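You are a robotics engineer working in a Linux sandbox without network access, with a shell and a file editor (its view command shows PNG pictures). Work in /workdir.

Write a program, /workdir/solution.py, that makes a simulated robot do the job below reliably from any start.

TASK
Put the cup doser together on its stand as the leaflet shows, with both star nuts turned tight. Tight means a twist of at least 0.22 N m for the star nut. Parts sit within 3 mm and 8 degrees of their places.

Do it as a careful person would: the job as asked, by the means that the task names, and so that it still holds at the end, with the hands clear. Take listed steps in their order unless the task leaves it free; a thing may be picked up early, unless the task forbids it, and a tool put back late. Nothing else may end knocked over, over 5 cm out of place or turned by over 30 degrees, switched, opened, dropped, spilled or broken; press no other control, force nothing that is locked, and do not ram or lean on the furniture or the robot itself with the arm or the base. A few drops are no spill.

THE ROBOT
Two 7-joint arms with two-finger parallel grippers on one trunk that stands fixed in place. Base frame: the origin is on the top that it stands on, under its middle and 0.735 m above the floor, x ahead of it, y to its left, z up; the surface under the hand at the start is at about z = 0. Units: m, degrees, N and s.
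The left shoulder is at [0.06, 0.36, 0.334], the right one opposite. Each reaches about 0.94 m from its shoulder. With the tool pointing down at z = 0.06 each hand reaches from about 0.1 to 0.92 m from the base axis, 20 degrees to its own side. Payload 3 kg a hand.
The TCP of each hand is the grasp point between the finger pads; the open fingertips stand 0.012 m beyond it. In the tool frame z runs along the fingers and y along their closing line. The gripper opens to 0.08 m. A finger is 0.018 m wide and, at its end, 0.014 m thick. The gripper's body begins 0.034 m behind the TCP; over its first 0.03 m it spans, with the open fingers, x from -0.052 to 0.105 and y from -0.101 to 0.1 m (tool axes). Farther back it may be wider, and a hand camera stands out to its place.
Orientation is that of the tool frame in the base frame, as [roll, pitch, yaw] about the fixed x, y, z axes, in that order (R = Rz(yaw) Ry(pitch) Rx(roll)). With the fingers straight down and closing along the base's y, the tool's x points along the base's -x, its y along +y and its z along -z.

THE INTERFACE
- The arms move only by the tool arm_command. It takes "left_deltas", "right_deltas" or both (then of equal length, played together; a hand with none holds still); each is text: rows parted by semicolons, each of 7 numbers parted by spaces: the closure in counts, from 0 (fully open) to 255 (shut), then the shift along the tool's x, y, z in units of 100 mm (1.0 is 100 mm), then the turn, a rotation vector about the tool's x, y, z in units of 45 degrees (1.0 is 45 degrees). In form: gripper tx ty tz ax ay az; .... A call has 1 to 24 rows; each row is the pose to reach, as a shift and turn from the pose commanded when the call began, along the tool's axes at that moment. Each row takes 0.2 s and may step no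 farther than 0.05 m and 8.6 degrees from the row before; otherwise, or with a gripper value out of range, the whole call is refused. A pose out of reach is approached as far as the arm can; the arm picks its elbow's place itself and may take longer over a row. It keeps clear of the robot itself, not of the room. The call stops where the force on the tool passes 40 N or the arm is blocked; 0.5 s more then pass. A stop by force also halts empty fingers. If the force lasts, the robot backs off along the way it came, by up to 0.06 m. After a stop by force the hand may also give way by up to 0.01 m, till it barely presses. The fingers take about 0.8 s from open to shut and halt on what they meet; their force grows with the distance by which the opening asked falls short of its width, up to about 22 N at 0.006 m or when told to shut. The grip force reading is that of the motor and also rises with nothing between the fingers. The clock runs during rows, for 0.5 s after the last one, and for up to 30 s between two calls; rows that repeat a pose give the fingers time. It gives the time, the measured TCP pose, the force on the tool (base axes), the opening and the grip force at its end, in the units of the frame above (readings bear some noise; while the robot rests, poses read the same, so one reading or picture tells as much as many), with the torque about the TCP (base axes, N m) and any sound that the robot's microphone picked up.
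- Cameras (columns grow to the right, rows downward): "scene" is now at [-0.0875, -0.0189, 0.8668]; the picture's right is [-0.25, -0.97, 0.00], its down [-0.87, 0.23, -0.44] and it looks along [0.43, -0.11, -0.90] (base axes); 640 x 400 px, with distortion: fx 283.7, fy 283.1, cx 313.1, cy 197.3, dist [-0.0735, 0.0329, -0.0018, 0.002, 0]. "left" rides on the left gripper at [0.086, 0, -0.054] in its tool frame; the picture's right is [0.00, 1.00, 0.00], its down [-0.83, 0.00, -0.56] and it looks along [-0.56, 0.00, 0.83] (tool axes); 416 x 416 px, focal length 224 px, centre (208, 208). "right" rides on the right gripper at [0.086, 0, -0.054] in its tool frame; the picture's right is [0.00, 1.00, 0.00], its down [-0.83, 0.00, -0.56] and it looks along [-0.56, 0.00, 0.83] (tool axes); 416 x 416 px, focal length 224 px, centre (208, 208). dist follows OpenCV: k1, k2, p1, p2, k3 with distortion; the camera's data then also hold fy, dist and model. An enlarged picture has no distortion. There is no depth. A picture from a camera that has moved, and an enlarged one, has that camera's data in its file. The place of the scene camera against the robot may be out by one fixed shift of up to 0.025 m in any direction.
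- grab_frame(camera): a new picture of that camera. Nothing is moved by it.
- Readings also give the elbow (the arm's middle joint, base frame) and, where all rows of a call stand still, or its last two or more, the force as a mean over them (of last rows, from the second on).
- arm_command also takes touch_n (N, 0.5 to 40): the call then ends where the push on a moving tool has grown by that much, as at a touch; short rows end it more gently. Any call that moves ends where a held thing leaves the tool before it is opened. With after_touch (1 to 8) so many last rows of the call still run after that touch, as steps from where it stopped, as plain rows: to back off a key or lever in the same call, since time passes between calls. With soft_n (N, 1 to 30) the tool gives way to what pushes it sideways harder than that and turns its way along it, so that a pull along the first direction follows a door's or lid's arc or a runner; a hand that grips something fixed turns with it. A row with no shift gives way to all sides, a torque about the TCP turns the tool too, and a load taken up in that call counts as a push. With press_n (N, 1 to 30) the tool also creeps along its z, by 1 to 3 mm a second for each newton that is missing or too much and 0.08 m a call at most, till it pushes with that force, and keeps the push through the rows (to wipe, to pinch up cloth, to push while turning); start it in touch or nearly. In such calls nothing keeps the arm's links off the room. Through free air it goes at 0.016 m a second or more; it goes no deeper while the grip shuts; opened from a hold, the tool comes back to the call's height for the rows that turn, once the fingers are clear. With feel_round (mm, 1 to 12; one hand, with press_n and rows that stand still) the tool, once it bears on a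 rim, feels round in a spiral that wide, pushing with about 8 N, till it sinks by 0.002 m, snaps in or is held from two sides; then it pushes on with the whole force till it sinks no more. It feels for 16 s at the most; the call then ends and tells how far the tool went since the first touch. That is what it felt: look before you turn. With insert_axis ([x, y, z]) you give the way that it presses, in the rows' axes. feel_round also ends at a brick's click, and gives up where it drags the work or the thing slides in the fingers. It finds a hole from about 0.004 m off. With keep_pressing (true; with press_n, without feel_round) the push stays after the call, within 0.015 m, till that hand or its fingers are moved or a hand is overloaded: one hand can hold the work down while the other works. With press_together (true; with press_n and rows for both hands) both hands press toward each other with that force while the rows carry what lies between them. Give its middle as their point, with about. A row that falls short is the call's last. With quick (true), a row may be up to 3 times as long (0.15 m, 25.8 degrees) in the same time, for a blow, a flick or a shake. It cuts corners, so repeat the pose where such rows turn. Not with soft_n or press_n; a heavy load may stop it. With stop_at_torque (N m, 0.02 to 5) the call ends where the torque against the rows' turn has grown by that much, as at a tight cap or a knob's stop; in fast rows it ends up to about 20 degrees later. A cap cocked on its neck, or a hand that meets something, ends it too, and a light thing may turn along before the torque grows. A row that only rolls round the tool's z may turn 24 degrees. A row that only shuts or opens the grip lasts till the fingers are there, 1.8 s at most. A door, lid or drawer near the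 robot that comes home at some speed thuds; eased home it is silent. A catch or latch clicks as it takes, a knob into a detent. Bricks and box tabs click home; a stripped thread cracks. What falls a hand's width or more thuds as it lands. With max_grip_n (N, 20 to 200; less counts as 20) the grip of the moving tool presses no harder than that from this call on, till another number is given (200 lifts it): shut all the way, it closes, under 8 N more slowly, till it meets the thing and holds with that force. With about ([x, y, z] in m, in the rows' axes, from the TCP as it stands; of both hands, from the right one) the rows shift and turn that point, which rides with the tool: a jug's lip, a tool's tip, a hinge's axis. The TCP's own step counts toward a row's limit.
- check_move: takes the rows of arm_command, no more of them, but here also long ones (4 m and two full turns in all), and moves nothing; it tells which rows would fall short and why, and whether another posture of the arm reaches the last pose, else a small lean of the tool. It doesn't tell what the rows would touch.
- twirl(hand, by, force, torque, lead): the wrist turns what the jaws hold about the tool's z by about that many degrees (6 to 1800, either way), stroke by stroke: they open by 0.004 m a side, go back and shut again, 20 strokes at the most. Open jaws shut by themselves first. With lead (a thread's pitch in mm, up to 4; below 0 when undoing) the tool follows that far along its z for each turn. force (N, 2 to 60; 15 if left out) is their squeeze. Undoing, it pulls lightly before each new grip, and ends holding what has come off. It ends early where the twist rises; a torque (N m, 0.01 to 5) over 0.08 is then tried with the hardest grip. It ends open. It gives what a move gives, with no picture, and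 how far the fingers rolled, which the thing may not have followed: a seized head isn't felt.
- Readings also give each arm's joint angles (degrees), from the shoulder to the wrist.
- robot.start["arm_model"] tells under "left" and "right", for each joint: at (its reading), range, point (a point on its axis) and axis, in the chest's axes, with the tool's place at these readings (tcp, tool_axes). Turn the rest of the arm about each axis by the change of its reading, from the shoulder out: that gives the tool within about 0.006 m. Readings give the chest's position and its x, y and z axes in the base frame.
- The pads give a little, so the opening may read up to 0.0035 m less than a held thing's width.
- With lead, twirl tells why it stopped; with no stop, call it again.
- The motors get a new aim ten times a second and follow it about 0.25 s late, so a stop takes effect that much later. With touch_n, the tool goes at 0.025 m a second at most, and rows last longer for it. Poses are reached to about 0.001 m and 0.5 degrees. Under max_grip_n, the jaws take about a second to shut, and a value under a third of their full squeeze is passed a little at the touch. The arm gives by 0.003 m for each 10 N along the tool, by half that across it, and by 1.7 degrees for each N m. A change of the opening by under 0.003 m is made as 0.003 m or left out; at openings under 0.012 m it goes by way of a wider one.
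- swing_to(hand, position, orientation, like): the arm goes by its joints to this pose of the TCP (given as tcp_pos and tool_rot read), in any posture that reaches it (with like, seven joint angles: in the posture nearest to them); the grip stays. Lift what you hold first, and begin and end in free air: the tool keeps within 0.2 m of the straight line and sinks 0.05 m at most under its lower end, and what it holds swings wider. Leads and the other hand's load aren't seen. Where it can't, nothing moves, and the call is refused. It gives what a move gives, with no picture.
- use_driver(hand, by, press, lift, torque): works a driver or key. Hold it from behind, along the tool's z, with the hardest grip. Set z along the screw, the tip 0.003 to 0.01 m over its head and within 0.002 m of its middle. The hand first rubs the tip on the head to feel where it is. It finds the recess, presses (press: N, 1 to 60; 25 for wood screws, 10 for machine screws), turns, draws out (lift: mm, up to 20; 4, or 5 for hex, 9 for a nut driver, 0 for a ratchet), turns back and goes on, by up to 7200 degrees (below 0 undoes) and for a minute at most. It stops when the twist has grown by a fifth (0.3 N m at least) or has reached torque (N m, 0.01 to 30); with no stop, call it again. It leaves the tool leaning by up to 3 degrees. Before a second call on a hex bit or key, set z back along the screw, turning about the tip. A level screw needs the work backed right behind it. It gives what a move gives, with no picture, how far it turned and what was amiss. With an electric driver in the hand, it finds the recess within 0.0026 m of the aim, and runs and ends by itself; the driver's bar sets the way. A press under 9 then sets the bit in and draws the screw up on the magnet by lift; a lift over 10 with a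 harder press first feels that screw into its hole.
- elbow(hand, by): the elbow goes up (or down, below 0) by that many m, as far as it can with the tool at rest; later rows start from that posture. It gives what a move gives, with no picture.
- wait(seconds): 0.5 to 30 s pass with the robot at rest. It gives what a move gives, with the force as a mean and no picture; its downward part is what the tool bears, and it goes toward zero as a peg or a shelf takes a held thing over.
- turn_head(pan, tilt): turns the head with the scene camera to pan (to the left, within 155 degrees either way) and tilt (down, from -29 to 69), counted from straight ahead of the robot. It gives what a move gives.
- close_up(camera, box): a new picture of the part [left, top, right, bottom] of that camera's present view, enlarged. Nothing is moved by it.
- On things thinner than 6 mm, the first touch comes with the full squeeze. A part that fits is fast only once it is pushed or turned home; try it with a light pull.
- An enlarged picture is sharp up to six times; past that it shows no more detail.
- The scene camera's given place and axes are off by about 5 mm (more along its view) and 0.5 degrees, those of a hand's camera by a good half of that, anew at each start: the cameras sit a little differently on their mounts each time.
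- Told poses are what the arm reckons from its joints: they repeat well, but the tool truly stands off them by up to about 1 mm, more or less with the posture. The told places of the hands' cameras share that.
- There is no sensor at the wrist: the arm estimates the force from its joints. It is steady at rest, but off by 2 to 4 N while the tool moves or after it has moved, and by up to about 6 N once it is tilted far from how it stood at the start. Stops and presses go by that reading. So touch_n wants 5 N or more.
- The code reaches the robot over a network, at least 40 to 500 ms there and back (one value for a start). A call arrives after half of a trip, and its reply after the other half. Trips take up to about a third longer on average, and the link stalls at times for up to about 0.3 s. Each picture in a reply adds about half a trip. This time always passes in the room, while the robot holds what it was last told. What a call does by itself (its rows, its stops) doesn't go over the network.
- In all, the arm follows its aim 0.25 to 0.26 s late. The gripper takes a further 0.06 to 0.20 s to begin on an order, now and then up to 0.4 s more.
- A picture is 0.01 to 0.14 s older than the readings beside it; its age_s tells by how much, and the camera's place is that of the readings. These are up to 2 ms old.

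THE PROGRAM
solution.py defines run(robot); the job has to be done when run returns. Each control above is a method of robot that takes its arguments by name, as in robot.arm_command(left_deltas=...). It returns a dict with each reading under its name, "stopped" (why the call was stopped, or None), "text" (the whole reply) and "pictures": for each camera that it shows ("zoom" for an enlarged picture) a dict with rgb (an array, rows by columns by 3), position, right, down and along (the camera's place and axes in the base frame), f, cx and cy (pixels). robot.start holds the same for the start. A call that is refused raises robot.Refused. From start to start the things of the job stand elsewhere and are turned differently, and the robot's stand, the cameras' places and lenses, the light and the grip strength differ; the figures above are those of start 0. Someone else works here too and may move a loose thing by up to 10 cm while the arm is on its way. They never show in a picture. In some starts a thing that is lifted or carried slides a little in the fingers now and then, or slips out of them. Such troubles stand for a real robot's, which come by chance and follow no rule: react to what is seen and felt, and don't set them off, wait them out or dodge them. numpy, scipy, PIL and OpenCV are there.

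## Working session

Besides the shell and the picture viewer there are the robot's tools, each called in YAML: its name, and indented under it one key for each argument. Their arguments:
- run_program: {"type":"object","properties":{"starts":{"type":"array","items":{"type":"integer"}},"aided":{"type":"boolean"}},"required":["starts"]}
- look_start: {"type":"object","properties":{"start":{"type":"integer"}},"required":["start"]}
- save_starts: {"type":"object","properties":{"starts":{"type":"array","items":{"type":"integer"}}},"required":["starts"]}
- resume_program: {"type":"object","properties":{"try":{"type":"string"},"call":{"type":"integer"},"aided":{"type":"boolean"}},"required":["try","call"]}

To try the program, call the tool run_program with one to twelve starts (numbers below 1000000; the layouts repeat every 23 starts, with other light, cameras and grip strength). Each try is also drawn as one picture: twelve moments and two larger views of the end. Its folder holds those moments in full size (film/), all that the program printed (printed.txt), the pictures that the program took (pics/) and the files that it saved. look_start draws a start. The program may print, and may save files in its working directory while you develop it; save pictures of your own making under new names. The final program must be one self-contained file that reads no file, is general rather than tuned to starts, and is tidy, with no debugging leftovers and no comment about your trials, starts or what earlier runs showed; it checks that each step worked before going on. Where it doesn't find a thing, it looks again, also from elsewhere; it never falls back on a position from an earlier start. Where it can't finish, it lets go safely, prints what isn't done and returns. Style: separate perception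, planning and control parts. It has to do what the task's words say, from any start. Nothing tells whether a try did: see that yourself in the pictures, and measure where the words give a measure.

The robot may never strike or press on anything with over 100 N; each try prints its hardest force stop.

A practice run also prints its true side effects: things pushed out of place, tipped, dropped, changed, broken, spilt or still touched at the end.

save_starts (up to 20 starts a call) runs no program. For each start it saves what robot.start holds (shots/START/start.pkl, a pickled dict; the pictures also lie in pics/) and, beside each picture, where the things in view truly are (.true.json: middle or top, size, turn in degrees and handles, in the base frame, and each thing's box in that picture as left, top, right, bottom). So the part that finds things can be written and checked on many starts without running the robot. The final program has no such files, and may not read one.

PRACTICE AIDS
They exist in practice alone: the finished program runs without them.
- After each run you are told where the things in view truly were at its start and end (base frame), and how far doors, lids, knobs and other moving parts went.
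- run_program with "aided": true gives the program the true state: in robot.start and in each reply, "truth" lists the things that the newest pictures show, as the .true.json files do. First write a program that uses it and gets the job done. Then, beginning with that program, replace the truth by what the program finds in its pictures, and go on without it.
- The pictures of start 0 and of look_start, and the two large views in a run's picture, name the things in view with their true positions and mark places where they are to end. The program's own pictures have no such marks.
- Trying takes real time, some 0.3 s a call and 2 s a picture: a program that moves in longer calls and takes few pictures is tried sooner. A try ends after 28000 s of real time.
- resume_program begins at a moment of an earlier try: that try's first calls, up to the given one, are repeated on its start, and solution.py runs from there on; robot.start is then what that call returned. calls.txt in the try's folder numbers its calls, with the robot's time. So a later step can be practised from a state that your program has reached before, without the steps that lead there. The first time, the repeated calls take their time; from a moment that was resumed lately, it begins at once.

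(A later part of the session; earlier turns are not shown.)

```bash
cd /workdir && sed -n 290,560p src/p5_task.py; cat src/dev_tail.py
```

```text
            count = len(workplace.loose) + len(gone)
            workplace.discover([picture], [arm.fingers])
            workplace.stale |= len(workplace.loose) < count
        if part in gone:
            workplace.phantoms = workplace.phantoms[-1:] + [part]
            raise Setback(f'the {part.kind.name} is no longer where it was')

    def measure_load(self, arm, picture):
        """Finds how the part sits between the fingers now."""
        tool, part = arm.pose, arm.carried
        others = [arm.fingers] + self.workplace.fixtures()[1:]
        axes, pads = tool[:3, :3], apply(tool, (0, 0, 0.007))
        firm = fit(picture, part, Play((1 * MM, 1 * MM, 0.25 * MM), (0.15, 0.25, 1.5), axes, pads), others)
        loose = Play((0.008, 1 * MM, 0.008), (1, 10, 8), axes, pads)
        slid = locate(picture, part, loose, others, 0.008)
        if max(firm.support, slid.support) < 0.5:
            swung = [tool @ shift(z=0.007) @ turn(y=angle) @ shift(z=-0.007) @ arm.load.pose for angle in range(-48, 49, 8)]
            slid = max((locate(picture, part.moved(pose), loose, others, 0.008) for pose in swung),
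                       key=lambda match: match.support)
        match = slid if slid.support > firm.support + 0.06 else firm
        arm.load = part.moved(inverse(tool) @ match.body.pose)
        return match.support > 0.35

    def sight_seat(self, arm, picture, seat, play):
        """Where a seat is, as this hand's camera sees it."""
        workplace = self.workplace
        base = workplace.base(seat)
        others = workplace.bodies(base) + [arm.fingers] + ([arm.carried] if arm.load else [])
        match = fit(picture, base, Play((play, play, 0.4 * MM), (0.05, 0.05, 1.5 if seat.on else 0.2)), others)
        if match.support < 0.3:
            return workplace.place(seat)
        workplace.take_sighting(seat, match.body)
        return match.body.pose @ seat.pose

    # Taking and putting down

    def take(self, part, plan):
        """Takes a loose part with the pick that `plan` gives for it. Gives the arm that holds it."""
        looking = None
        for _ in range(5):
            pick = plan(part)
            if pick is None:
                raise Setback(f'the {part.kind.name} cannot be gripped where it lies')
            arm = self.ready(pick.way.side)
            arm.open(pick.grip.opening)
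            if arm is looking and close(arm.pose, pick.grip.poses[0], 0.02, 12):
                if self.grip(arm, pick):
                    return arm
            else:
                self.travel(arm, pick.way.posture)
            self.review(arm, part)
            looking = arm
        raise Setback(f'the {part.kind.name} could not be taken')

    def grip(self, arm, pick):
        """Goes down on a part, grips it and lifts it. Where that fails, the hand comes back up empty."""
        part, (above, near, around) = pick.part, pick.grip.poses
        if arm.move(above, near, touch_n=10):
            match = locate(arm.look(part.surface), part, UNDER_HAND, self.workplace.bodies(part) + [arm.fingers], 0.005)
            seen = at_rest(match.body)
            if match.sure and close(seen.pose, part.pose, 4 * MM, 8):
                near, around = (seen.pose @ inverse(part.pose) @ pose for pose in (near, around))
                if arm.move(near, around, step=0.005, touch_n=8):
                    held = inverse(arm.pose) @ seen.pose
                    arm.shut()
                    if abs(arm.width - pick.grip.width) < 5 * MM:
                        self.workplace.loose.remove(part)
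                        arm.load = part.moved(shift(y=-held[1, 3]) @ held)
                        arm.go(shift(z=3 * MM) @ around, shift(z=3 * MM) @ near, above)
                        return True
                    arm.open(pick.grip.opening)
        arm.go(near, above)
        return False

    def put_down(self, arm, seat):
        way = self.planner.set_down(arm, seat)
        if way is None:
            raise Setback(f'there is no free spot for the {arm.load.kind.name}')
        self.travel(arm, way.posture)
        arm.move(way.poses[1], touch_n=10) and arm.move(shift(z=-3 * MM) @ way.poses[2], step=0.0015, touch_n=5)
        part = at_rest(arm.carried)
        arm.open(arm.width + 0.014)
        self.workplace.loose.append(part)
        arm.go(way.poses[0])

    def relocate(self, part, seat):
        """Stands a part that cannot be brought to its seat as it lies on a free spot."""
        arm = self.take(part, self.planner.any_pick)
        self.measure_load(arm, arm.look(arm.carried.surface))
        self.put_down(arm, seat)

    def clear_ahead(self):
        """Moves those parts away now that the growing doser would shut in."""
        workplace = self.workplace
        if workplace.stale:
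            self.take_stock()
        for part in list(workplace.loose):
            seat = last_seat(part.kind)
            if part in workplace.loose and np.linalg.norm(part.middle - workplace.stand.middle) < 0.3:
                if not grips(part, workplace.space(part, workplace.fitted_before(seat))) and self.planner.any_pick(part):
                    self.relocate(part, seat)

    def fetch(self, seat):
        """Gets a part for a seat into a hand that can bring it there."""
        workplace, planner = self.workplace, self.planner
        if workplace.stale or not any(part.kind is seat.kind for part in workplace.loose):
            self.take_stock()
        for _ in range(3):
            parts = [part for part in workplace.loose if part.kind is seat.kind]
            if not parts:
                raise Lost(f'no {seat.kind.name} was found')
            pick = cheapest(planner.direct_pick(part, seat) for part in parts)
            if pick:
                return self.take(pick.part, lambda part: planner.direct_pick(part, seat))
            pick = cheapest(planner.any_pick(part) for part in parts)
            if pick is None:
                raise Setback(f'the {seat.kind.name} cannot be gripped where it lies')
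            self.relocate(pick.part, seat)
        raise Setback(f'the {seat.kind.name} could not be stood where it can be fitted from')

    # Fitting

    def aim(self, arm, seat, play):
        """Looks at the load and its seat in one picture; gives the tool's pose that would seat it."""
        mouth = apply(self.workplace.place(seat), at_height(0.04 * unit(np.arange(0, 360, 45)), seat.depth))
        picture = arm.look(np.vstack([arm.carried.surface, mouth]) if seat.on else None)
        if not self.measure_load(arm, picture):
            return None
        place = self.sight_seat(arm, picture, seat, play)
        twist = heading(inverse(place) @ arm.carried.pose)
        if seat.kind.symmetry and seat.kind is not NUT:
            twist = np.round(twist * seat.kind.symmetry / 360) * 360 / seat.kind.symmetry
        return place @ turn(z=twist) @ inverse(arm.load.pose)

    def line_up(self, arm, seat):
        """Brings the load just over its seat. Gives the tool's poses above the stand, with the part seated, and at its lowest."""
        for _ in range(3):
            held = arm.load.pose
            way = self.planner.fitting(arm, seat, held, self.workplace.space())
            if way is None:
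                break
            short = (way.poses[-1] @ held)[2, 3] - self.workplace.place(seat)[2, 3]
            self.travel(arm, way.posture)
            seated = self.aim(arm, seat, 1.5 * MM)
            if seated is None:
                break
            if close(held, arm.load.pose, 2.5 * MM, 2.5):
                above = at_level(seated, arm.pose[2, 3])
                arm.go(above, shift(z=seat.depth + 3 * MM) @ seated, touch_n=10)
                seated = self.aim(arm, seat, 0.6 * MM)
                if seated is not None and close(held, arm.load.pose, 3.5 * MM, 3.5):
                    arm.settle(shift(z=seat.depth + 2 * MM) @ seated)
                    return above, seated, shift(z=short) @ seated
                arm.go(above)
        name = arm.load.kind.name
        self.put_down(arm, seat)
        raise Setback(f'the {name} has to be gripped anew')

    def slide_home(self, arm, seat, seated, lowest):
        """Lowers the load into its seat, feeling for the way where it catches. Tells whether it went down."""
        entered = shift(z=seat.depth - 8 * MM) @ seated
        for goal, step in ((entered, 0.0012), (lowest, 0.003)):
            if arm.pose[2, 3] > goal[2, 3] and not arm.move(at_level(arm.commanded, goal[2, 3]), step=step, touch_n=6):
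                if arm.pose[2, 3] > goal[2, 3] + 1.5 * MM:
                    arm.feel_way_in()
                if arm.pose[2, 3] > goal[2, 3] + 3 * MM:
                    return False
            if seat.on:
                self.centre_disc(arm, seat)
        return True

    def centre_disc(self, arm, seat):
        """Turns a disc, by the part in its hole, to the middle of its play on the shaft."""
        stand = self.workplace.stand.pose
        x, y, _ = apply(inverse(stand), arm.carried.pose[:3, 3])
        error = (np.degrees(np.arctan2(y, x)) + 30) % 60 - 30
        if abs(error) > 0.7:
            arm.move(stand @ turn(z=-error) @ inverse(stand) @ arm.commanded, step=0.001, touch_n=6)

    def tighten(self, arm, seat, seated):
        arm.move(shift(z=seat.depth - 4 * MM) @ seated, step=0.001, touch_n=5)
        for _ in range(6):
            reply = arm.twirl(1800, self.THREAD_PITCH, self.TORQUE)
            if reply['stopped']:
                break
        arm.open(NUT.width + 0.012)
        return True

    def confirm(self, arm, seat):
        """Looks whether a part has gone all the way down, and notes it as fitted if so."""
        workplace, picture = self.workplace, arm.look()
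        workplace.fitted[seat] = inverse(workplace.stand.pose) @ workplace.place(seat)
        place = self.sight_seat(arm, picture, seat, 1 * MM)
        del workplace.fitted[seat]
        others = workplace.bodies() + [arm.fingers]
        play = Play((0.4 * MM, 0.4 * MM, 0.01), (0.5, 0.5, 10))
        match = max((fit(picture, part_at(seat.kind, shift(z=z) @ place @ turn(z=twist)), play, others)
                     for z in np.arange(0, seat.depth + 0.004, 0.004) for twist in (range(0, 60, 15) if seat.kind is NUT else [0])),
                    key=lambda match: match.support)
        print('CONFIRM', seat.kind.name, round(match.support, 2), round(match.shown, 2), round(match.colour, 2), round(1000 * (match.body.pose[2, 3] - place[2, 3]), 1))
        twist = heading(inverse(place) @ match.body.pose) if seat.kind.symmetry else 0
        workplace.fitted[seat] = inverse(workplace.stand.pose) @ workplace.place(seat) @ turn(z=twist)

    def fit_part(self, seat):
        arm = next((arm for arm in self.arms.values() if arm.load), None)
        if arm and arm.load.kind is not seat.kind:
            self.put_down(arm, last_seat(arm.load.kind))
        if not (arm and arm.load):
            arm = self.fetch(seat)
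        above, seated, lowest = self.line_up(arm, seat)
        if seat.kind is NUT:
            self.tighten(arm, seat, seated)
        elif self.slide_home(arm, seat, seated, lowest):
            arm.open(seat.kind.width + 2 * RELEASE)
        else:
            arm.go(at_level(arm.commanded, above[2, 3]))
            raise Setback(f'the {seat.kind.name} did not go in')
        arm.go(at_level(arm.commanded, above[2, 3]))
        self.confirm(arm, seat)

    # The whole

    def persist(self, step, *arguments):
        """Runs a step, and again after a setback, until it works or the attempts are used up."""
        spent = 0
        while True:
            try:
                if spent:
                    self.withdraw()
                return step(*arguments)
            except Setback as setback:
                self.workplace.stale |= isinstance(setback, Slip)
                spent += 4 if isinstance(setback, Lost) else 1
                if spent >= self.ATTEMPTS:
                    raise
                print(f'Trying again: {setback}.')

    def leave(self):
        for arm in self.arms.values():
            if arm.load:
                self.put_down(arm, last_seat(arm.load.kind))
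        self.park(*self.arms.values())

    def run(self):
        try:
            self.persist(self.survey)
            self.persist(self.clear_ahead)
            for seat in SEATS:
                self.persist(self.fit_part, seat)
            print('The cup doser is assembled.')
        except Setback as setback:
            left = ', '.join(seat.kind.name for seat in SEATS if seat not in self.workplace.fitted)
            print(f'Not finished: {setback}. Still to be fitted: {left}.')
        try:
            self.withdraw()
            self.persist(self.leave)
        except Setback as setback:
            print(f'The arms could not be parked: {setback}.')


def run(robot):
    Job(robot).run()


# ---- development only ----
import pickle, time, traceback, sys, builtins
np.set_printoptions(precision=4, suppress=True, linewidth=200)
LOG = dict(pics=[], fits=[], calls=[], stocks=[])
T0 = time.time(); LIMIT = 3300; _OUT = []; _NOTES = []
def _p(*a): _OUT.append(' '.join(map(str, (f'[{len(LOG["calls"])}]', *a))))
def print(*a, **k):
    _p('>>', *a)
    if not str(a[0]).startswith('CONFIRM'): _NOTES.append(_OUT[-1])
class TimeUp(Exception): pass
_call = Link.call
def call(self, control, **a):
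    if self.readings['t'] > LIMIT + self.robot.start.get('t', 0): raise TimeUp()
    try: r = _call(self, control, **a)
    except Setback as e: _p('REFUSED', e, {k: np.round(v, 3) if isinstance(v, list) else v for k, v in a.items() if 'deltas' not in k}); raise
    keep = {k: v for k, v in r.items() if k != 'pictures'}
    LOG['calls'].append((control, a, keep))
    opts = {k: v for k, v in a.items() if not k.endswith('deltas')}
    extra = {k: v for k, v in keep.items() if not k.startswith(('left_', 'right_', 'chest', 'head', 'text', 'stopped', 'left joints', 'right joints', 'truth', 'stops so'))}
    if control == 'twirl' or 'press_n' in a or r.get('stopped') or 'stop_at_torque' in a:
        side = a.get('hand') or ('left' if 'left_deltas' in a else 'right')
        _p('  call', control, side, {k: v for k, v in opts.items() if k not in ('position', 'orientation', 'like', 'insert_axis', 'hand')}, 'stopped:', str(r.get('stopped')).split('; the commanded')[0], r.get(side + '_tcp_pos'), 'F', r.get(side + '_ft_force'), 'T', r.get(side + '_wrist_torque'), 'w', r.get(side + '_width'), extra)
    elif set(extra) - {'t'} and control != 'close_up': _p('  extra', extra)
    return r
Link.call = call
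def _keep(self, cam, p):
    p.index = len(LOG['pics'])
    LOG['pics'].append(dict(cam=cam, call=len(LOG['calls']), jpg=cv2.imencode('.png', p.rgb)[1], pose=p.pose, focal=p.focal, centre=p.centre))
    return p
_look, _tiles, _ov = Arm.look, Head.tiles, Head.overview
Arm.look = lambda self, *a: _keep(self, self.side, _look(self, *a))
Head.tiles = lambda self: [_keep(self, 'scene', p) for p in _tiles(self)]
Head.overview = lambda self: _keep(self, 'scene', _ov(self))
def _name(b):
    return b.kind.name if b.kind else 'stand' if b.shape is STAND else 'leaflet' if b.shape is LEAFLET else 'trunk' if b.shape is TRUNK else ('fingers', 2 * (b.shape.blocks[0].outline.centre[1] - b.shape.blocks[0].outline.halves[1]))
def _wrap(name):
    f = globals()[name]
    def g(picture, body, play, others=(), *a, **k):
        m = f(picture, body, play, others, *a, **k)
        caller = sys._getframe(1).f_code.co_name
        if caller not in ('search', 'find_stand', '<genexpr>', '<listcomp>') and hasattr(picture, 'index'):
            d = (m.body.pose[:3, 3] - body.pose[:3, 3]) * 1000; rv = rotation_vector(m.body.pose @ inverse(body.pose))
            LOG['fits'].append(dict(pic=picture.index, caller=caller, how=name, name=_name(body), start=body.pose.copy(), pose=m.body.pose.copy(), support=m.support, play=vars(play), others=[(_name(o), o.pose.copy()) for o in others]))
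            _p(f'  {name} p{picture.index} {caller} {_name(body)} sup {m.support:.2f} shown {m.shown:.2f}' + (f' col {m.colour:.2f}' if body.kind else ''), 'd', d.round(2), 'r', rv.round(2))
        return m
    globals()[name] = g
_wrap('fit'); _wrap('locate')
def _trace(cls, name, show):
    f = getattr(cls, name)
    def g(self, *a, **k):
        _p(name, show(self, *a), f't={self.link.readings["t"]} real={time.time() - T0:.0f} cpu={time.process_time():.0f}')
        return f(self, *a, **k)
    setattr(cls, name, g)
def _desc(b): return f'{b.kind.name} {b.middle[:2].round(3).tolist()}' + (f' lean {lean(b.pose):.0f}' if lean(b.pose) > 1 else '')
_trace(Job, 'fit_part', lambda s, seat: f'==== {SEATS.index(seat)} {seat.kind.name}')
_trace(Job, 'grip', lambda s, arm, pick: f'{arm.side} {_desc(pick.part)} cost {pick.cost:.1f} tilt {180 - lean(pick.grip.poses[-1]):.0f} q {arm.joints}')
_trace(Job, 'relocate', lambda s, part, seat: _desc(part))
_trace(Job, 'put_down', lambda s, arm, seat: '')
_trace(Job, 'take_stock', lambda s: '')
_trace(Job, 'line_up', lambda s, arm, seat: f'{arm.side} w {arm.width} held {arm.load.pose[:3, 3] * 1000}')
_disc = Workplace.discover
def discover(self, pictures, *a, **k):
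    n = len(self.loose); before = [(_name(b), b.pose.copy()) for b in self.bodies()]; missing = [k_.name for k_ in self.missing()]; _disc(self, pictures, *a, **k)
    LOG['stocks'].append(dict(pics=[p.index for p in pictures], before=before, missing=missing, found=[(b.kind.name, b.pose.copy()) for b in self.loose[n:]]))
    _p('  discover', [p.index for p in pictures], [_desc(b) for b in self.loose[n:]], 'missing', [k.name for k in self.missing()])
Workplace.discover = discover
_sw = Arm.swing
def swing(self, stops):
    try: _sw(self, stops)
    finally: _p('  swung', self.side, len(stops), self.joints, 'dq', (self.joints - stops[-1]).round(), 'elbow off %.3f' % np.linalg.norm(self.chain.forward(self.joints)[1][0] - self.chain.forward(stops[-1])[1][0]), 'err %.4f %.2f' % apart(self.pose, self.chain.forward(stops[-1])[0]))
Arm.swing = swing
_route = route
def route(chain, space, start, end, riders):
    t = time.process_time(); r = _route(chain, space, start, end, riders)
    if r is None or time.process_time() - t > 3:
        _p('  ROUTE', r is not None, round(time.process_time() - t, 1), start, end, [round(clearance(chain, space, q, riders), 4) for q in (start, end)])
    return r
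_cal = calibrate
def calibrate(views, stand):
    m, s = _cal(views, stand); _p('calibrated', m[:3, 3] * 1000, rotation_vector(m), s.pose[:3, 3], heading(s.pose)); return m, s
_KN = {k.name: k for k in KINDS}
STATES = {}
_fp = Job.fit_part
def fit_part(self, seat):
    w = self.workplace
    STATES[len(LOG['calls'])] = dict(t=self.link.readings['t'], seat=SEATS.index(seat), stand=w.stand.pose.copy(), leaflets=[l.pose.copy() for l in w.leaflets], loose=[(b.kind.name, b.pose.copy()) for b in w.loose],
        fitted={SEATS.index(s): p.copy() for s, p in w.fitted.items()}, ground=list(w.ground), mounts={s: a.mount for s, a in self.arms.items()}, error=self.head.error, stale=w.stale,
        loads={s: (a.load.kind.name, a.load.pose.copy(), a.shut_width) for s, a in self.arms.items() if a.load}, joints={s: a.joints for s, a in self.arms.items()})
    if seat not in w.fitted: _fp(self, seat)
Job.fit_part = fit_part
def _restore(self, S):
    w = self.workplace
    w.stand = Body(STAND, S['stand']); w.leaflets = [Body(LEAFLET, p) for p in S['leaflets']]; w.loose = [part_at(_KN[n], p) for n, p in S['loose']]
    w.fitted = {SEATS[i]: p for i, p in S['fitted'].items()}; w.ground = S['ground']; self.head.error = S['error']; w.stale = S['stale']
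    for s, a in self.arms.items(): a.mount = S['mounts'][s]
    for s, (n, p, width) in S['loads'].items(): a = self.arms[s]; a.load = part_at(_KN[n], p); a.shut_width = width; a.closure = 255
_run = run
def run(robot):
    if robot.start.get('t', 1) > 0:
        S = pickle.load(open('/workdir/resume.pkl', 'rb'))
        if 'left_tcp_pos' not in robot.start: robot.start = robot.wait(seconds=0.5)
        Job.survey = lambda self: _restore(self, S); Job.clear_ahead = lambda self: None
    try: _run(robot)
    except TimeUp: print('TIME UP')
    except Exception: print(traceback.format_exc()[-700:])
    finally:
        LOG['states'] = STATES
        pickle.dump(LOG, open('log.pkl', 'wb')); _p('END real', round(time.time() - T0), 'cpu', round(time.process_time()))
        open('dev.txt', 'w').write('\n'.join(_OUT) + '\n'); builtins.print('\n'.join(n[:700] for n in _NOTES[-4:]), len(_NOTES), _OUT[-1])
```

```bash
cd /workdir && cat src/p3_planning.py
```

```text
# --------------------------------------------------------------------------------------
# Planning
# --------------------------------------------------------------------------------------

CAMERA = np.array([0.086, 0, -0.054])       # a hand's camera and its line of sight, in the tool frame
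SIGHT = np.array([-0.5624, 0, 0.8269])
FINGERTIP = 12 * MM                         # beyond the TCP
PARKED = np.array([-90, 5, 0, 95, 0, 80, 0.0])


def about_z(angles):
    cos, sin, zero = np.cos(angles), np.sin(angles), np.zeros_like(angles)
    return np.stack([cos, -sin, zero, sin, cos, zero, zero, zero, zero + 1], -1).reshape(*np.shape(angles), 3, 3)


def about_y(angles):
    cos, sin, zero = np.cos(angles), np.sin(angles), np.zeros_like(angles)
    return np.stack([cos, zero, sin, zero, zero + 1, zero, -sin, zero, cos], -1).reshape(*np.shape(angles), 3, 3)


def pointing_down(yaw, tilt=0.0):
    """A tool orientation. With no yaw its camera is on the robot's side; tilt lowers the camera."""
    return turn(z=yaw) @ turn(y=180 - tilt)


class Chain:
    """The kinematics of one arm; the left arm mirrors the right one."""
    LOW = np.array([-164, -99, -164, 6, -164, -33, -209.0])
    HIGH = np.array([164, 99, 164, 174, 164, 179, 119.0])
    UPPER_ARM, FOREARM, HAND = np.array([[0.0825, 0, 0.316], [-0.0825, 0, 0.384], [-0.088, 0, 0.207]])

    def __init__(self, side):
        mirror = 1 if side == 'right' else -1
        self.shoulder = np.array([0.06, -0.36 * mirror, 0.334])
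        self.signs = np.array([mirror, 1] * 3 + [mirror])

    def forward(self, joints):
        """The tool's pose, and points along the middle of the arm."""
        q = np.radians(joints * self.signs)
        upper = about_z(q[0]) @ about_y(q[1]) @ about_z(q[2])
        fore = upper @ about_y(q[3])
        hand = fore @ about_z(q[4]) @ about_y(q[5])
        elbow = self.shoulder + upper @ self.UPPER_ARM
        wrist = elbow + fore @ self.FOREARM
        links = np.vstack([elbow, np.linspace(elbow + fore[:, 0] * self.FOREARM[0], wrist, 6)])
        return make_pose(wrist + hand @ self.HAND, hand @ about_z(q[6])), links

    def postures(self, pose):
        """Joint angles that reach a pose, for many angles of the last joint."""
        q7 = np.radians(np.arange(self.LOW[6], self.HIGH[6], 1.5)) * self.signs[6]
        hand = pose[:3, :3] @ about_z(-q7)
        reach = pose[:3, 3] - hand @ self.HAND - self.shoulder
        a, b = np.linalg.norm(self.UPPER_ARM), np.linalg.norm(self.FOREARM)
        bend = np.arcsin(self.UPPER_ARM[0] / a) - np.arcsin(self.FOREARM[0] / b)
        local = np.einsum('nji,nj->ni', hand, reach)
        found = []
        with np.errstate(invalid='ignore'):
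            q4 = np.arccos(((reach ** 2).sum(1) - a * a - b * b) / (2 * a * b)) + bend
            fore = self.UPPER_ARM @ about_y(q4) + self.FOREARM
            spread = np.arccos(fore[:, 2] / np.hypot(local[:, 0], local[:, 2]))
            for q6 in np.arctan2(-local[:, 0], local[:, 2]) + [spread, -spread]:
                turned = np.einsum('nij,nj->ni', about_y(q6), local)
                q5 = np.arctan2(fore[:, 1], fore[:, 0]) - np.arctan2(turned[:, 1], turned[:, 0])
                upper = hand @ about_y(-q6) @ about_z(-q5) @ about_y(-q4)
                found += [np.c_[np.arctan2(k * upper[:, 1, 2], k * upper[:, 0, 2]), k * np.arccos(upper[:, 2, 2]),
                                np.arctan2(k * upper[:, 2, 1], -k * upper[:, 2, 0]), q4, q5, q6, q7] for k in (1, -1)]
            joints = np.degrees(np.vstack(found)) * self.signs
            joints[:, :6] = (joints[:, :6] + 180) % 360 - 180
            return joints[(self.slack(joints) > 3) & (np.abs(joints[:, [2, 4]]).max(1) < 100)]

    def swing(self, start, end, step, angle):
        """The tool's poses after the start of a swing by the joints, easing in and out."""
        poses = [self.forward(joints)[0] for joints in np.linspace(start, end, 25)]
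        rows = np.cumsum([0] + [max(np.divide(apart(a, b), (step, angle))) + 1e-6 for a, b in zip(poses, poses[1:])])
        speeds = np.r_[0.3, 0.65, np.ones(max(0, int(np.ceil(rows[-1] - 1.9)))), 0.65, 0.3]
        shares = np.interp(np.cumsum(speeds) / speeds.sum() * rows[-1], rows, np.linspace(0, 1, 25))
        return [self.forward(start + share * (end - start))[0] for share in shares]

    def slack(self, joints):
        return np.minimum(joints - self.LOW, self.HIGH - joints).min(-1)

    def strain(self, joints):
        """How awkward a posture is: near a joint's limit, twisted or stretched."""
        return (0.3 * np.maximum(15 - self.slack(joints), 0) + 0.1 * np.maximum(55 - joints[..., 3], 0)
                + np.abs(joints - (0, 0, 0, 0, 0, 0, -45)) @ (0.006, 0, 0.02, 0, 0.02, 0, 0.006))

    def posture(self, pose, near=None):
        """The least awkward posture that reaches a pose, or one near to a given posture."""
        options = self.postures(pose)
        if not len(options):
            return None
        cost = self.strain(options) + (0 if near is None else 0.1 * np.linalg.norm(options - near, axis=1))
        return options[cost.argmin()]

    def follow(self, poses):
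        """Postures for poses in a row, with no jump between them."""
        joints = []
        for pose in poses:
            posture = self.posture(pose, *joints[-1:])
            if posture is None or (joints and np.abs(posture - joints[-1]).max() > 45):
                return None
            joints.append(posture)
        return np.array(joints)


class Space:
    """The table and everything on it that an arm has to keep clear of."""

    def __init__(self, bodies):
        self.tree = cKDTree(np.vstack([body.surface for body in bodies]))

    def gap(self, body, limit=0.015):
        near = self.tree.data[self.tree.query_ball_point(body.middle, body.shape.radius + limit)]
        return body.shape.distance(apply(inverse(body.pose), near), limit)

    def tool_gap(self, tool, riders, limit=0.015):
        """The least gap around the bodies that ride with the tool, which are given in its frame."""
        return min(self.gap(rider.moved(tool @ rider.pose), limit) for rider in riders)

    def arm_gap(self, chain, joints):
        """The least gap around an arm's links, also to the shoulder of the other arm as it is parked."""
        tool, links = chain.forward(joints)
        wrist = apply(tool, [(0, 0.07, -0.09), (0, -0.07, -0.09), (0, 0, -0.16), (0, 0, -0.22), (0, 0, -0.28)])
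        offsets = np.vstack([links, wrist]) - chain.shoulder * (1, -1, 1)
        offsets[:, 0] -= np.clip(offsets[:, 0], -0.105, 0.105)
        return min(self.tree.query(links)[0].min() - 0.075, links[:, 2].min() - 0.08,
                   np.linalg.norm(offsets, axis=1).min() - 0.126)


def hand_at(opening, pose=np.eye(4)):
    return Body(hand_shape(round(opening, 3)), pose)


@dataclass
class Approach:
    """A straight way in through `poses`, begun in `posture`."""
    side: str
    poses: list
    posture: np.ndarray
    cost: float


def approach(side, space, poses, cost=0.0):
    chain = Chain(side)
    joints = chain.follow(poses)
    if joints is None or min(space.arm_gap(chain, posture) for posture in joints) < 0:
        return None
    return Approach(side, poses, joints[0], cost + chain.strain(joints).max())


def cheapest(options):
    return min((option for option in options if option), key=lambda option: option.cost, default=None)


def tightness(gap):
    """The cost of passing something at a small gap."""
    return 25 * (max(0.0, 1 - gap / 0.015)) ** 2


def way_gap(space, poses, riders):
    """The least gap on the way through poses, tried from its far end, where it is tightest."""
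    way = poses[:1] + [pose for a, b in zip(poses, poses[1:]) for pose in between(a, b, 0.03, 15)]
    gap = np.inf
    for pose in reversed(way):
        gap = min(gap, space.tool_gap(pose, riders))
        if gap < 0:
            break
    return gap


def clearance(chain, space, joints, riders):
    tool = chain.forward(joints)[0]
    lowest = min(apply(tool, rider.surface)[:, 2].min() for rider in riders)
    return min(space.tool_gap(tool, riders, 0.03), space.arm_gap(chain, joints) + 0.02, lowest - 0.01)


def detours(a, halfway, b):
    """Lists of poses to go by between two others, each with how far along the way it lies; the shortest first."""
    straight = make_pose((a[:3, 3] + b[:3, 3]) / 2, halfway[:3, :3])
    yield []
    for rise in (0.03, 0.07, 0.12, 0.2):
        up = shift(z=rise)
        first, last = (0, up @ a), (1, up @ b)
        middles = [(0.5, up @ halfway), (0.5, up @ straight)]
        yield from ([middles[0]], [middles[1]], [first], [last], [first, last], [first, middles[1], last])
        for angle in range(0, 360, 60):
            aside = shift(*0.1 * unit(angle), rise)
            yield from ([(0.5, aside @ straight)], [(0, aside @ a)], [(1, aside @ b)], [first, (0.5, aside @ straight), last])


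def route(chain, space, start, end, riders):
    """Postures to swing through from one posture to another, over or around whatever is in the way."""
    ends = [(chain.forward(joints)[0], clearance(chain, space, joints, riders) - 3 * MM) for joints in (start, end)]

    def clear(first, second, margin):
        count = int(np.abs(second - first) @ (0.6, 0.6, 0.4, 0.5, 0.25, 0.25, 0.12) / 1.3) + 2
        for share in sorted(np.linspace(0, 1, count), key=lambda share: abs(share - 0.5)):
            joints = first + share * (second - first)
            tool = chain.forward(joints)[0]
            needed = min(margin, *(gap + 0.12 * apart(tool, pose)[0] for pose, gap in ends))
            if clearance(chain, space, joints, riders) < needed:
                return False
        return True

    for margin in (0.025, 0.012):
        for detour in detours(ends[0][0], chain.forward((start + end) / 2)[0], ends[1][0]):
            stops = [start, *(chain.posture(pose, start + share * (end - start)) for share, pose in detour), end]
            if all(stop is not None for stop in stops) and all(clear(*pair, margin) for pair in zip(stops, stops[1:])):
                return stops[1:]
    return None


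def hidden_share(points, tool, bodies):
    """How much of the points the bodies hide from the camera of a tool at that pose."""
    eye = apply(tool, CAMERA)
    return np.any([body.shape.hides(apply(inverse(body.pose), points), apply(inverse(body.pose), eye), 0)
                   for body in bodies], axis=0).mean()


def plan_view(side, space, point, distance, bodies):
    """A pose from which a hand's camera sees the table around a point."""
    around = point + at_height(0.06 * unit(np.arange(0, 360, 45)), 0)
    options = []
    for yaw, tilt in itertools.product(range(0, 360, 30), (-20, 0, 15)):
        tool = pointing_down(yaw, tilt)
        tool = shift(*point - apply(tool, CAMERA + distance * SIGHT)) @ tool
        if space.tool_gap(tool, [hand_at(0.08)], 0.04) > 0.035:
            options.append(approach(side, space, [tool], 10 * hidden_share(around, tool, bodies) + 0.03 * abs(tilt + 15)))
    return cheapest(options)


@dataclass
class Grip:
    """A way to take a part: the poses above it, just over it and around it."""
    poses: list
    width: float
    opening: float
    cost: float


def grips(part, space, tilts=(0,)):
    """The clear ways to take a part from above."""
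    kind, tipped = part.kind, lean(part.pose)
    lying, inverted = 45 < tipped < 135, tipped >= 135
    yaws = (0, 180) if lying or kind is SCRAPER else range(0, 360, 30 if kind is NUT else 15)
    width = 2 * kind.shape.blocks[0].outline.radius if inverted else kind.width
    facing = turn(z=heading(part.pose @ turn(y=-tipped)))
    found = []
    for yaw, tilt in itertools.product(yaws, tilts):
        for play, overlap, cost in ((7 * MM, kind.overlap, 0), (4 * MM, kind.overlap, 4), (4 * MM, 5.5 * MM, 8)):
            centre = apply(part.pose, (0, 0, overlap / 2 if inverted else kind.shape.height - overlap / 2))
            tool = shift(*centre) @ facing @ pointing_down(yaw, tilt) @ shift(z=overlap / 2 - FINGERTIP)
            hand = hand_at(width + 2 * play)
            rise = max(0, 2 * MM - apply(tool, hand.surface)[:, 2].min())
            tool = shift(z=rise) @ tool
            near = tool @ shift(z=-overlap - 0.012 - 0.0003 * abs(tilt) - lying * width / 3)
            above = near @ shift(z=-max(0.05, 0.115 - near[2, 3]))
            gap = way_gap(space, [above, near, tool], [hand]) if rise < 3 * MM else 0
            if gap > 3 * MM and hand.shape.distance(apply(inverse(tool), part.surface), 1) > 2 * MM:
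                left_over = lean(standing(part.moved(inverse(tool) @ part.pose))) if tipped > 45 else 0
                found.append(Grip([above, near, tool], width, width + 2 * play,
                                  cost + tightness(gap) + 0.1 * abs(tilt) + left_over))
                break
    return found


def standing(load):
    """The pose, as near to upright as the hand allows, in which its load can be stood on the table."""
    hand = hand_at(load.kind.width + 0.014)
    needed = np.degrees(np.arctan2(-load.pose[0, 2], -load.pose[2, 2]))
    for tilt in np.linspace(np.clip(needed, -56, 56), 0, 20):
        pose = grounded(load.kind, pointing_down(0, tilt) @ load.pose)
        if apply(pose @ inverse(load.pose), hand.surface)[:, 2].min() > 1.5 * MM:
            break
    return shift(*-pose[:2, 3]) @ pose


def fittings(seat, place, space, held):
    """The clear ways to bring a part, held at `held` in the tool's frame, to its place.

    Each is a cost and the tool's poses above the stand, at the mouth of the seat, and as far down as the hand can go.
    """
    kind = seat.kind
    hand = hand_at(kind.width + 2 * RELEASE)
    found = []
    for yaw in headings_alike(kind):
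        seated = place @ turn(z=yaw) @ inverse(held)
        for short in np.arange(0, seat.depth - 0.012, 0.002):
            gap = space.tool_gap(shift(z=short) @ seated, [hand])
            if gap > 2.5 * MM:
                poses = [shift(z=z) @ seated for z in (0.145 - place[2, 3], seat.depth + 3 * MM, short)]
                gap = way_gap(space, poses, [hand])
                if gap > 2.5 * MM:
                    found.append((tightness(gap) + 1000 * short, poses))
                break
    return found


def headings_alike(kind):
    return np.arange(0, 360, 360 / kind.symmetry if kind.symmetry and kind is not NUT else 15)


RELEASE = 3 * MM    # how far each finger opens to let go
```

```bash
cd /workdir && cat src/p2_perception.py; cat ed.py resume.py t_log.py t_track.py build.sh
```

```text
# --------------------------------------------------------------------------------------
# Perception
# --------------------------------------------------------------------------------------

class Picture:
    """A picture without distortion, with its camera's pose in the base frame."""

    def __init__(self, rgb, pose, focal, centre):
        self.rgb, self.pose, self.focal, self.centre = rgb, pose, focal, np.array(centre)
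        self.size = np.array(rgb.shape[1::-1])
        self.smooth = cv2.GaussianBlur(rgb.astype(np.float32), (0, 0), 0.8)
        dx, dy = (cv2.Sobel(self.smooth, cv2.CV_32F, *order, scale=1 / 8) for order in ((1, 0), (0, 1)))
        energy = (dx * dx + dy * dy).sum(2)
        self.noise = max(1.0, 1.5 * np.sqrt(np.median(energy)))
        # Edge direction as a doubled angle, so that the sign of the contrast does not matter.
        self.field = (((dx * dx - dy * dy).sum(2) + 2j * (dx * dy).sum(2))
                      / (energy + (2.5 * self.noise) ** 2)).astype(np.complex64)

    @classmethod
    def from_reply(cls, data):
        axes = Rotation.from_matrix(np.c_[data['right'], data['down'], data['along']]).as_matrix()
        return cls(np.asarray(data['rgb']), make_pose(data['position'], axes), data['f'],
                   (data['cx'] - 0.5, data['cy'] - 0.5))

    @property
    def eye(self):
        return self.pose[:3, 3]

    def seen_from(self, pose):
        picture = copy.copy(self)
        picture.pose = pose
        return picture

    def reduced(self, point, pixel):
        """This picture, made coarser if a pixel covers less than `pixel` at the point."""
        scale = self.pixel_size(point) / pixel
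        if scale > 0.8:
            return self
        rgb = cv2.resize(self.rgb, None, fx=scale, fy=scale, interpolation=cv2.INTER_AREA)
        return Picture(rgb, self.pose, self.focal * scale, (self.centre + 0.5) * scale - 0.5)

    def pixel_size(self, point):
        return max((point - self.eye) @ self.pose[:3, 2], 0.02) / self.focal

    def project(self, points):
        local = apply(inverse(self.pose), points)
        return self.centre + self.focal * local[..., :2] / np.maximum(local[..., 2:], 1e-3)

    def contains(self, pixels, border=2):
        return np.all((pixels > border) & (pixels < self.size - 1 - border), axis=-1)

    def on_plane(self, pixel, z):
        """Where a pixel's ray meets a level plane."""
        ray = self.pose[:3, :3] @ np.r_[(pixel - self.centre) / self.focal, 1]
        return self.eye + ray * (z - self.eye[2]) / min(ray[2], -1e-3)

    def normals(self, points, directions):
        along = self.project(points + 0.1 * MM * directions) - self.project(points)
        return np.c_[along[:, 1], -along[:, 0]] / (np.hypot(*along.T)[:, None] + 1e-12)

    def unhidden(self, points, bodies, grow=0.5 * MM):
        free = self.contains(self.project(points))
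        for body in bodies:
            if free.any():
                local = inverse(body.pose)
                free[free] = ~body.shape.hides(apply(local, points[free]), apply(local, self.eye), grow)
        return free

    def edges(self, body, others=()):
        """The edge points of a body that show, their directions, and their share of all that face the camera."""
        eye = apply(inverse(body.pose), self.eye)
        points, directions = body.shape.edges(eye)
        facing = ~body.shape.hides(points, eye, -0.3 * MM)
        points, directions = apply(body.pose, points[facing]), directions[facing] @ body.pose[:3, :3].T
        free = self.unhidden(points, others)
        return points[free], directions[free], free.mean()

    def masks(self):
        """For each colour, how well each pixel has it. Glare may be brass or orange."""
        hue, saturation, value = cv2.split(cv2.cvtColor(self.smooth / 255, cv2.COLOR_RGB2HSV))
        green = (hue > 80) & (hue < 185) & (saturation > 0.12) & (value > 0.15)
        level, tint = (np.median(value[green]), np.median(saturation[green])) if green.mean() > 0.02 else (0.5, 0.25)
        strong = (saturation > 0.4) & (value > 0.12)
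        dark = (value < 0.62 * level) & ~(strong & ~green)
        glare = 0.4 * ((value > 0.97) & (saturation < 0.45) & ~green)
        masks = {'red': strong & ((hue < 12) | (hue > 340)), 'blue': (saturation > 0.3) & (hue > 195) & (hue < 250),
                 'orange': np.maximum(strong & (hue >= 10) & (hue < 35), glare),
                 'brass': np.maximum(strong & (hue >= 33) & (hue < 75), glare),
                 'dark': dark, 'grey': dark | (saturation < 0.65 * tint),
                 'pale': (saturation < 0.25) & (value > 0.6 * level) & ~(green & (value < 1.2 * level))}
        return {colour: mask.astype(np.float32) for colour, mask in masks.items()}

    def silhouette(self, body):
        region = np.zeros(self.rgb.shape[:2], np.uint8)
        for block in body.shape.blocks:
            pixels = np.clip(self.project(apply(body.pose, block.surface)), -4000, 4000)
            cv2.fillConvexPoly(region, cv2.convexHull(np.round(pixels).astype(np.int32)), 1)
        return region > 0

    def colour_share(self, body):
        """How much of the area that a part covers has its colour."""
        region = self.silhouette(body)
        return self.masks[body.kind.colour][region].mean() if region.any() else 0.0


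def sample(image, pixels):
    pixels = pixels.astype(np.float32)
    return cv2.remap(image, pixels[..., 0], pixels[..., 1], cv2.INTER_LINEAR, borderMode=cv2.BORDER_REPLICATE)


def edge_offsets(picture, pixels, normals, reach):
    """Offsets and strengths of the colour steps that lie across each edge point, within `reach` pixels."""
    steps = np.arange(-reach - 1, reach + 1.01, 0.5)
    across = pixels[:, None] + normals[:, None] * steps[:, None]
    along = np.c_[-normals[:, 1], normals[:, 0]][:, None]
    rows = [sample(picture.smooth, across + k * along) for k in (-1, 0, 1)]
    profile = sum(rows) / 3
    slope = np.linalg.norm(profile[:, 2:] - profile[:, :-2], axis=2)
    drift = np.linalg.norm(rows[2] - rows[0], axis=2)[:, 2:-2] / 2
    before, here, after = slope[:, :-2], slope[:, 1:-1], slope[:, 2:]
    peak = (here >= before) & (here > after) & (here > 1.2 * picture.noise) & (drift < 0.6 * here)
    offsets = steps[2:-2] + 0.25 * (before - after) / np.minimum(before - 2 * here + after, -1e-6)
    return np.where(peak, offsets, 0), peak * here ** 2 / (here ** 2 + (3 * picture.noise) ** 2)


@dataclass
class Match:
    picture: Picture
    body: Body
    support: float    # how well the picture's edges bear out the model's, from 0 to 1
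    shown: float      # the share of the model's edges that is in view

    def colour(self):
        return self.picture.colour_share(self.body)

    @property
    def sure(self):
        return self.support > 0.72 - 0.3 * self.shown and self.shown > 0.3 and self.colour > self.body.kind.share

    @property
    def merit(self):
        return self.support * min(1, 0.4 + self.shown) + 0.3 * min(self.colour, 0.5)


@dataclass
class Play:
    """How far a pose may be from the one expected: along and about the given axes, at a pivot."""
    along: tuple
    about: tuple
    axes: np.ndarray = None
    pivot: np.ndarray = None


def fit(picture, body, play, others=(), expected=None, reach=2 * MM):
    """Moves a body, within its play about the expected pose, until its edges lie on the picture's."""
    expected = body.pose if expected is None else expected
    axes = np.eye(3) if play.axes is None else play.axes
    pivot = apply(inverse(expected), apply(expected, body.shape.middle) if play.pivot is None else play.pivot)
    # The last unknown is the model's scale, as blur makes outlines look a little larger or smaller.
    stiffness = 1 / np.r_[play.along, play.about, 0.1 * MM / body.shape.radius] ** 2
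    pixel = picture.pixel_size(body.middle)
    tolerance, noise = max(0.9, 0.35 * MM / pixel), max(1.0, 0.4 * MM / pixel)
    pose, scale, support, shown = body.pose, 0.0, 0.0, 0.0
    for width in (max(2.5, reach / pixel), max(2.5, reach / pixel / 2), max(2, 2 * tolerance)):
        points, directions, shown = picture.edges(body.moved(pose), others)
        if len(points) < 12:
            return Match(picture, body.moved(pose), 0.0, 0.0)
        local, normals = apply(inverse(pose), points) - pivot, picture.normals(points, directions)
        origin = picture.project(apply(pose, pivot + local * (1 + scale)))
        offsets, strengths = edge_offsets(picture, origin, normals, width)
        for window in np.geomspace(width, max(tolerance, width / 3), 4):
            centre = apply(pose, pivot)
            arms = local @ pose[:3, :3].T * (1 + scale)
            pixels = picture.project(centre + arms)
            gaps = offsets - ((pixels - origin) * normals).sum(1)[:, None]
            weights = strengths / (1 + (gaps / window) ** 2) ** 2
            nearest = np.arange(len(gaps)), weights.argmax(1)
            gaps, weights = gaps[nearest], weights[nearest]
            depth = (centre + arms - picture.eye) @ picture.pose[:3, 2]
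            gradient = (np.c_[picture.focal * normals, -((pixels - picture.centre) * normals).sum(1)]
                        @ picture.pose[:3, :3].T / depth[:, None])
            jacobian = np.c_[gradient @ axes, np.radians(np.cross(arms, gradient)) @ axes, (gradient * arms).sum(1)]
            error = np.r_[(centre - apply(expected, pivot)) @ axes, rotation_vector(pose @ inverse(expected)) @ axes, scale]
            weighted = jacobian.T * weights / noise ** 2
            step = np.linalg.solve(weighted @ jacobian + np.diag(stiffness), weighted @ gaps - stiffness * error)
            pose = make_pose(centre + axes @ step[:3], spin(axes @ step[3:6])) @ shift(*-centre) @ pose
            scale += step[6]
        support = (strengths * np.exp(-0.5 * ((offsets - (jacobian @ step + ((pixels - origin) * normals).sum(1))[:, None])
                                              / tolerance) ** 2)).max(1).mean()
    return Match(picture, body.moved(pose), support, shown)


def sweep(picture, body, reach, others=()):
    """Slides a body's edges over the picture by up to `reach` pixels; gives the score of each shift."""
    points, directions, _ = picture.edges(body, others)
    scores = np.zeros((2 * reach + 1,) * 2, np.float32)
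    if len(points) < 12:
        return scores
    chosen = np.linspace(0, len(points) - 1, min(len(points), 110)).astype(int)
    points, normals = points[chosen], picture.normals(points[chosen], directions[chosen])
    field = np.pad(picture.field, reach)
    for (u, v), wanted in zip(np.round(picture.project(points)).astype(int), (normals @ [1, -1j]) ** 2):
        scores += (field[v:v + 2 * reach + 1, u:u + 2 * reach + 1] * np.complex64(wanted)).real
    return scores / len(points)


def best_shifts(picture, body, reach, least, others=()):
    """The level shifts of a body at which its edges match best, as (score, body) pairs."""
    scores = sweep(picture, body, reach, others)
    peaks = np.argwhere((scores >= cv2.dilate(scores, np.ones((9, 9)))) & (scores > least))
    middle = body.middle
    return [(scores[v, u], body.moved(shift(*picture.on_plane(picture.project(middle) + (u - reach, v - reach), middle[2])
                                            - middle) @ body.pose)) for v, u in peaks]


ON_TABLE = Play((0.02, 0.02, 1.5 * MM), (0.3, 0.3, 20))
UNDER_HAND = Play((0.02, 0.02, 0.5 * MM), (0.2, 0.2, 20))


def rest_poses(kind, tilt):
    """The poses at the origin in which a part with that tilt looks different."""
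    repeats = 1 if tilt % 180 else kind.symmetry
    yaws = np.arange(0, 360 / repeats, np.degrees(3.5 * MM / kind.shape.radius)) if repeats else [0]
    return [grounded(kind, turn(z=yaw) @ turn(y=tilt)) for yaw in yaws]


def anywhere(place, slack):
    return np.hypot(place[0] - 0.1, max(abs(place[1]) - 0.36, 0)) < 0.9 + slack and place[0] > -0.15 - slack


def search(picture, kind, rests, wanted=anywhere, others=(), cell=0.07, play=ON_TABLE):
    """Looks all over a picture for a kind of thing in any of its rest poses, at places that are `wanted`."""
    reach = max(8, int(cell * picture.focal))
    colour = cv2.integral(picture.masks[kind.colour])
    found = []
    for pixel in itertools.product(*(np.arange(reach, size + reach, 2 * reach) for size in picture.size)):
        pixel = np.minimum(pixel, picture.size - reach)
        place = picture.on_plane(pixel, apply(rests[0], kind.shape.middle)[2])
        extent = kind.shape.radius / picture.pixel_size(place)
        (u0, v0), (u1, v1) = np.clip([pixel - reach - extent / 2, pixel + reach + extent / 2], 0, picture.size).astype(int)
        coloured = colour[v1, u1] - colour[v0, u1] - colour[v1, u0] + colour[v0, u0]
        if coloured < 0.08 * extent ** 2 or not wanted(place, 1.5 * cell * np.linalg.norm(place - picture.eye)):
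            continue
        for rest in rests:
            middle = apply(rest, kind.shape.middle)
            body = part_at(kind, shift(*picture.on_plane(pixel, middle[2]) - middle) @ rest)
            found += best_shifts(picture, body, reach, 0.27)
    matches, tried = [], []
    for _, body in sorted(found, key=lambda pair: -pair[0]):
        crowded = sum(np.linalg.norm(body.middle - middle) < kind.shape.radius / 2 for middle in tried) >= 3
        if not crowded and wanted(body.middle, 0) and picture.colour_share(body) > 0.7 * kind.share:
            tried.append(body.middle)
            matches.append(fit(picture, body, play, others))
    return [match for match in matches if match.sure]


def overlap(a, b):
    """Whether two bodies claim the same room."""
    distance = np.linalg.norm(a.middle - b.middle)
    if distance > a.shape.radius + b.shape.radius:
        return False
    return distance < min(a.shape.radius, b.shape.radius) / 2 or any(
        one.shape.distance(apply(inverse(one.pose), np.vstack([other.surface, other.middle])), 0) < -3 * MM
        for one, other in ((a, b), (b, a)))


def explained(match, body):
    """Whether a match claims the room of a body, or much of the same part of the picture."""
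    if np.linalg.norm(match.body.middle - body.middle) > 0.1 + body.shape.radius:
        return False
    return overlap(match.body, body) or match.picture.silhouette(body)[match.picture.silhouette(match.body)].mean() > 0.4


def best_apart(matches, taken=()):
    """Keeps, of the matches that exclude each other, the one that is best borne out."""
    kept = []
    for match in sorted(matches, key=lambda match: -match.merit):
        if not (any(overlap(match.body, body) for body in taken) or any(explained(match, other.body) for other in kept)):
            kept.append(match)
    return kept


def find_parts(pictures, others, kinds, tumbled=False):
    return best_apart([match for picture in pictures for kind in kinds for tilt in (kind.tumbles if tumbled else [0])
                       for match in search(picture, kind, rest_poses(kind, tilt), others=others)], others)


def locate(picture, body, play, others=(), reach=0.015):
    """Finds a body that is expected within `reach` of its pose."""
    coarse = picture.reduced(body.middle, 0.6 * MM)
    shifts = best_shifts(coarse, body, int(reach / coarse.pixel_size(body.middle)) + 1, 0.15, others)
    starts = [body] + [start for _, start in sorted(shifts, key=lambda pair: -pair[0])[:3]
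                       if np.linalg.norm(start.middle - body.middle) > 1.5 * MM]
    return max((fit(picture, start, play, others) for start in starts), key=lambda match: match.support)


def find_stand(overview):
    """Finds the stand by its round pad, then by the whole of it."""
    pads = best_apart(search(overview, Kind('pad', Shape(STAND.blocks[1]), 'pale', 0.4), [np.eye(4)]))
    matches = []
    for pad in pads[:6]:
        turned = [Body(STAND, shift(*pad.body.pose[:3, 3]) @ turn(z=angle)) for angle in range(0, 360, 3)]
        best = max(turned, key=lambda body: sweep(overview, body, 1).max())
        matches.append(fit(overview, best, Play((0.02, 0.02, 0.01), (0.3, 0.3, 20))))
    return max((match for match in matches if match.support > 0.45), key=lambda match: match.support, default=None)


def find_leaflets(overview):
    rests = [turn(z=angle) @ LEAFLET_SLOPE for angle in range(-40, 41, 4)]
    matches = search(overview, Kind('leaflet', LEAFLET, 'pale', 0.7), rests, play=Play((0.05, 0.05, 0.005), (1, 1, 20)))
    return [match.body for match in best_apart(matches) if match.support > 0.5]


def calibrate(views, stand):
    """From matches of the stand seen from several sides: how the camera sits on its mount, and the stand's pose."""
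    samples = []
    for view in views:
        points, directions, _ = view.picture.edges(view.body)
        samples.append((view.picture, apply(inverse(view.body.pose), points), view.picture.project(points),
                        view.picture.normals(points, directions)))

    def unpack(x):
        return (make_pose(x[:3] * MM, spin(x[3:6])),
                make_pose(stand.pose[:3, 3] * (1, 1, 0) + x[6:9] * MM, spin(x[9:12]) @ spin([0, 0, heading(stand.pose)])))

    def residuals(x):
        mount, pose = unpack(x)
        gaps = [((picture.project(apply(picture.pose @ inverse(picture.pose @ mount) @ pose, points)) - pixels)
                 * normals).sum(1) for picture, points, pixels, normals in samples]
        return np.concatenate(gaps + [x / (3, 3, 4, 0.4, 0.4, 0.4, 50, 50, 0.05, 0.03, 0.03, 20)])

    mount, pose = unpack(least_squares(residuals, np.zeros(12)).x)
    return mount, stand.moved(pose)
def sub(path,old,new,count=1):
    s=open(path).read(); assert s.count(old)>=1,(path,old[:70]); open(path,'w').write(s.replace(old,new) if count==0 else s.replace(old,new,count))
def between(path,start,end,new):
    s=open(path).read(); a=s.index(start); b=s.index(end,a) if end else len(s); open(path,'w').write(s[:a]+new+s[b:])
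p1,p2,p3,p4,p5=[f'/workdir/src/{n}.py' for n in ('p1_geometry','p2_perception','p3_planning','p4_control','p5_task')]
dev='/workdir/src/dev_tail.py'
import sys,pickle
S=pickle.load(open(f'runs/{sys.argv[1]}/log.pkl','rb'))['states']
for call,s in S.items():
    if s['seat']==int(sys.argv[2]): pickle.dump(s,open('resume.pkl','wb')); print('call',call,'t',s['t'])
"""usage: t_log.py RUN out.png pic... : draws logged fits on logged pictures"""
import sys,pickle
exec(open('t_det.py').read().split("if __name__")[0])
KN={k.name:k for k in KINDS}
def body_of(name,pose):
    if isinstance(name,tuple): return Body(Shape(*hand_shape(round(name[1],3)).blocks[:7]),pose)
    if name in KN: return part_at(KN[name],pose)
    return Body({'stand':STAND,'leaflet':LEAFLET,'trunk':TRUNK}[name],pose)
def load(run): return pickle.load(open(f'runs/{run}/log.pkl','rb'))
def pic_of(L,i):
    p=L['pics'][i]; return Picture(cv2.imdecode(p['jpg'],1),p['pose'],p['focal'],p['centre'])
if __name__=='__main__':
    L=load(sys.argv[1]); ims=[]
    for a in sys.argv[3:]:
        raw=a.endswith('r'); i=int(a.rstrip('r')); pic=pic_of(L,i); im=pic.rgb.copy()
        last={}
        for f in L['fits']:
            if f['pic']==i: last[(str(f['name']),tuple(f['start'][:3,3].round(2)))]=f
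        if not raw:
          for f in last.values():
            P,_,_=pic.edges(body_of(f['name'],f['pose']),[body_of(*o) for o in f['others']])
            for u in pic.project(P): cv2.circle(im,tuple((u*8).astype(int)),6,(255,0,255),-1,cv2.LINE_AA,3)
        cv2.putText(im,a,(5,20),0,0.7,(255,255,0),2)
        ims.append(im)
    cols=min(len(ims),2 if len(ims)<=4 else 3); w=max(i.shape[1] for i in ims)
    grid(sys.argv[2],ims,cols,min(1,1700/(cols*w)))
import sys,pickle
exec(open('src/p1_geometry.py').read())
np.set_printoptions(precision=2,suppress=True,linewidth=200)
L=pickle.load(open(f'runs/{sys.argv[1]}/log.pkl','rb'))
def P(r,s): return make_pose(r[s+'_tcp_pos'],Rotation.from_euler('xyz',r[s+'_tool_rot'],True).as_matrix())
prev=None
lo,hi=int(sys.argv[2]),int(sys.argv[3])
for i,(c,a,r) in enumerate(L['calls']):
    if c=='arm_command' and prev is not None and lo<=i+1<=hi:
        s='left' if 'left_deltas' in a else 'right'
        rows=[list(map(float,x.split())) for x in a[s+'_deltas'].split(';')]
        d=make_pose(np.array(rows[-1][1:4])*0.1,spin(np.array(rows[-1][4:])*45))
        p0,p1=P(prev,s),P(r,s); g=p0@d
        print(i+1,s[0],len(rows),rows[-1][0],'asked',(g[:3,3]-p0[:3,3])*1000,rotation_vector(g@inverse(p0)),'err',(p1[:3,3]-g[:3,3])*1000,rotation_vector(p1@inverse(g)),'F',r[s+'_ft_force'],'STOP' if r['stopped'] else '')
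    elif lo<=i+1<=hi: print(i+1,c)
    if 'left_tcp_pos' in r: prev=r
#!/bin/bash
cd /workdir; cat src/p[1-9]_*.py > solution.py; [ "$1" = final ] || cat src/dev_tail.py >> solution.py; python3 -c "import solution" && wc -l solution.py
```

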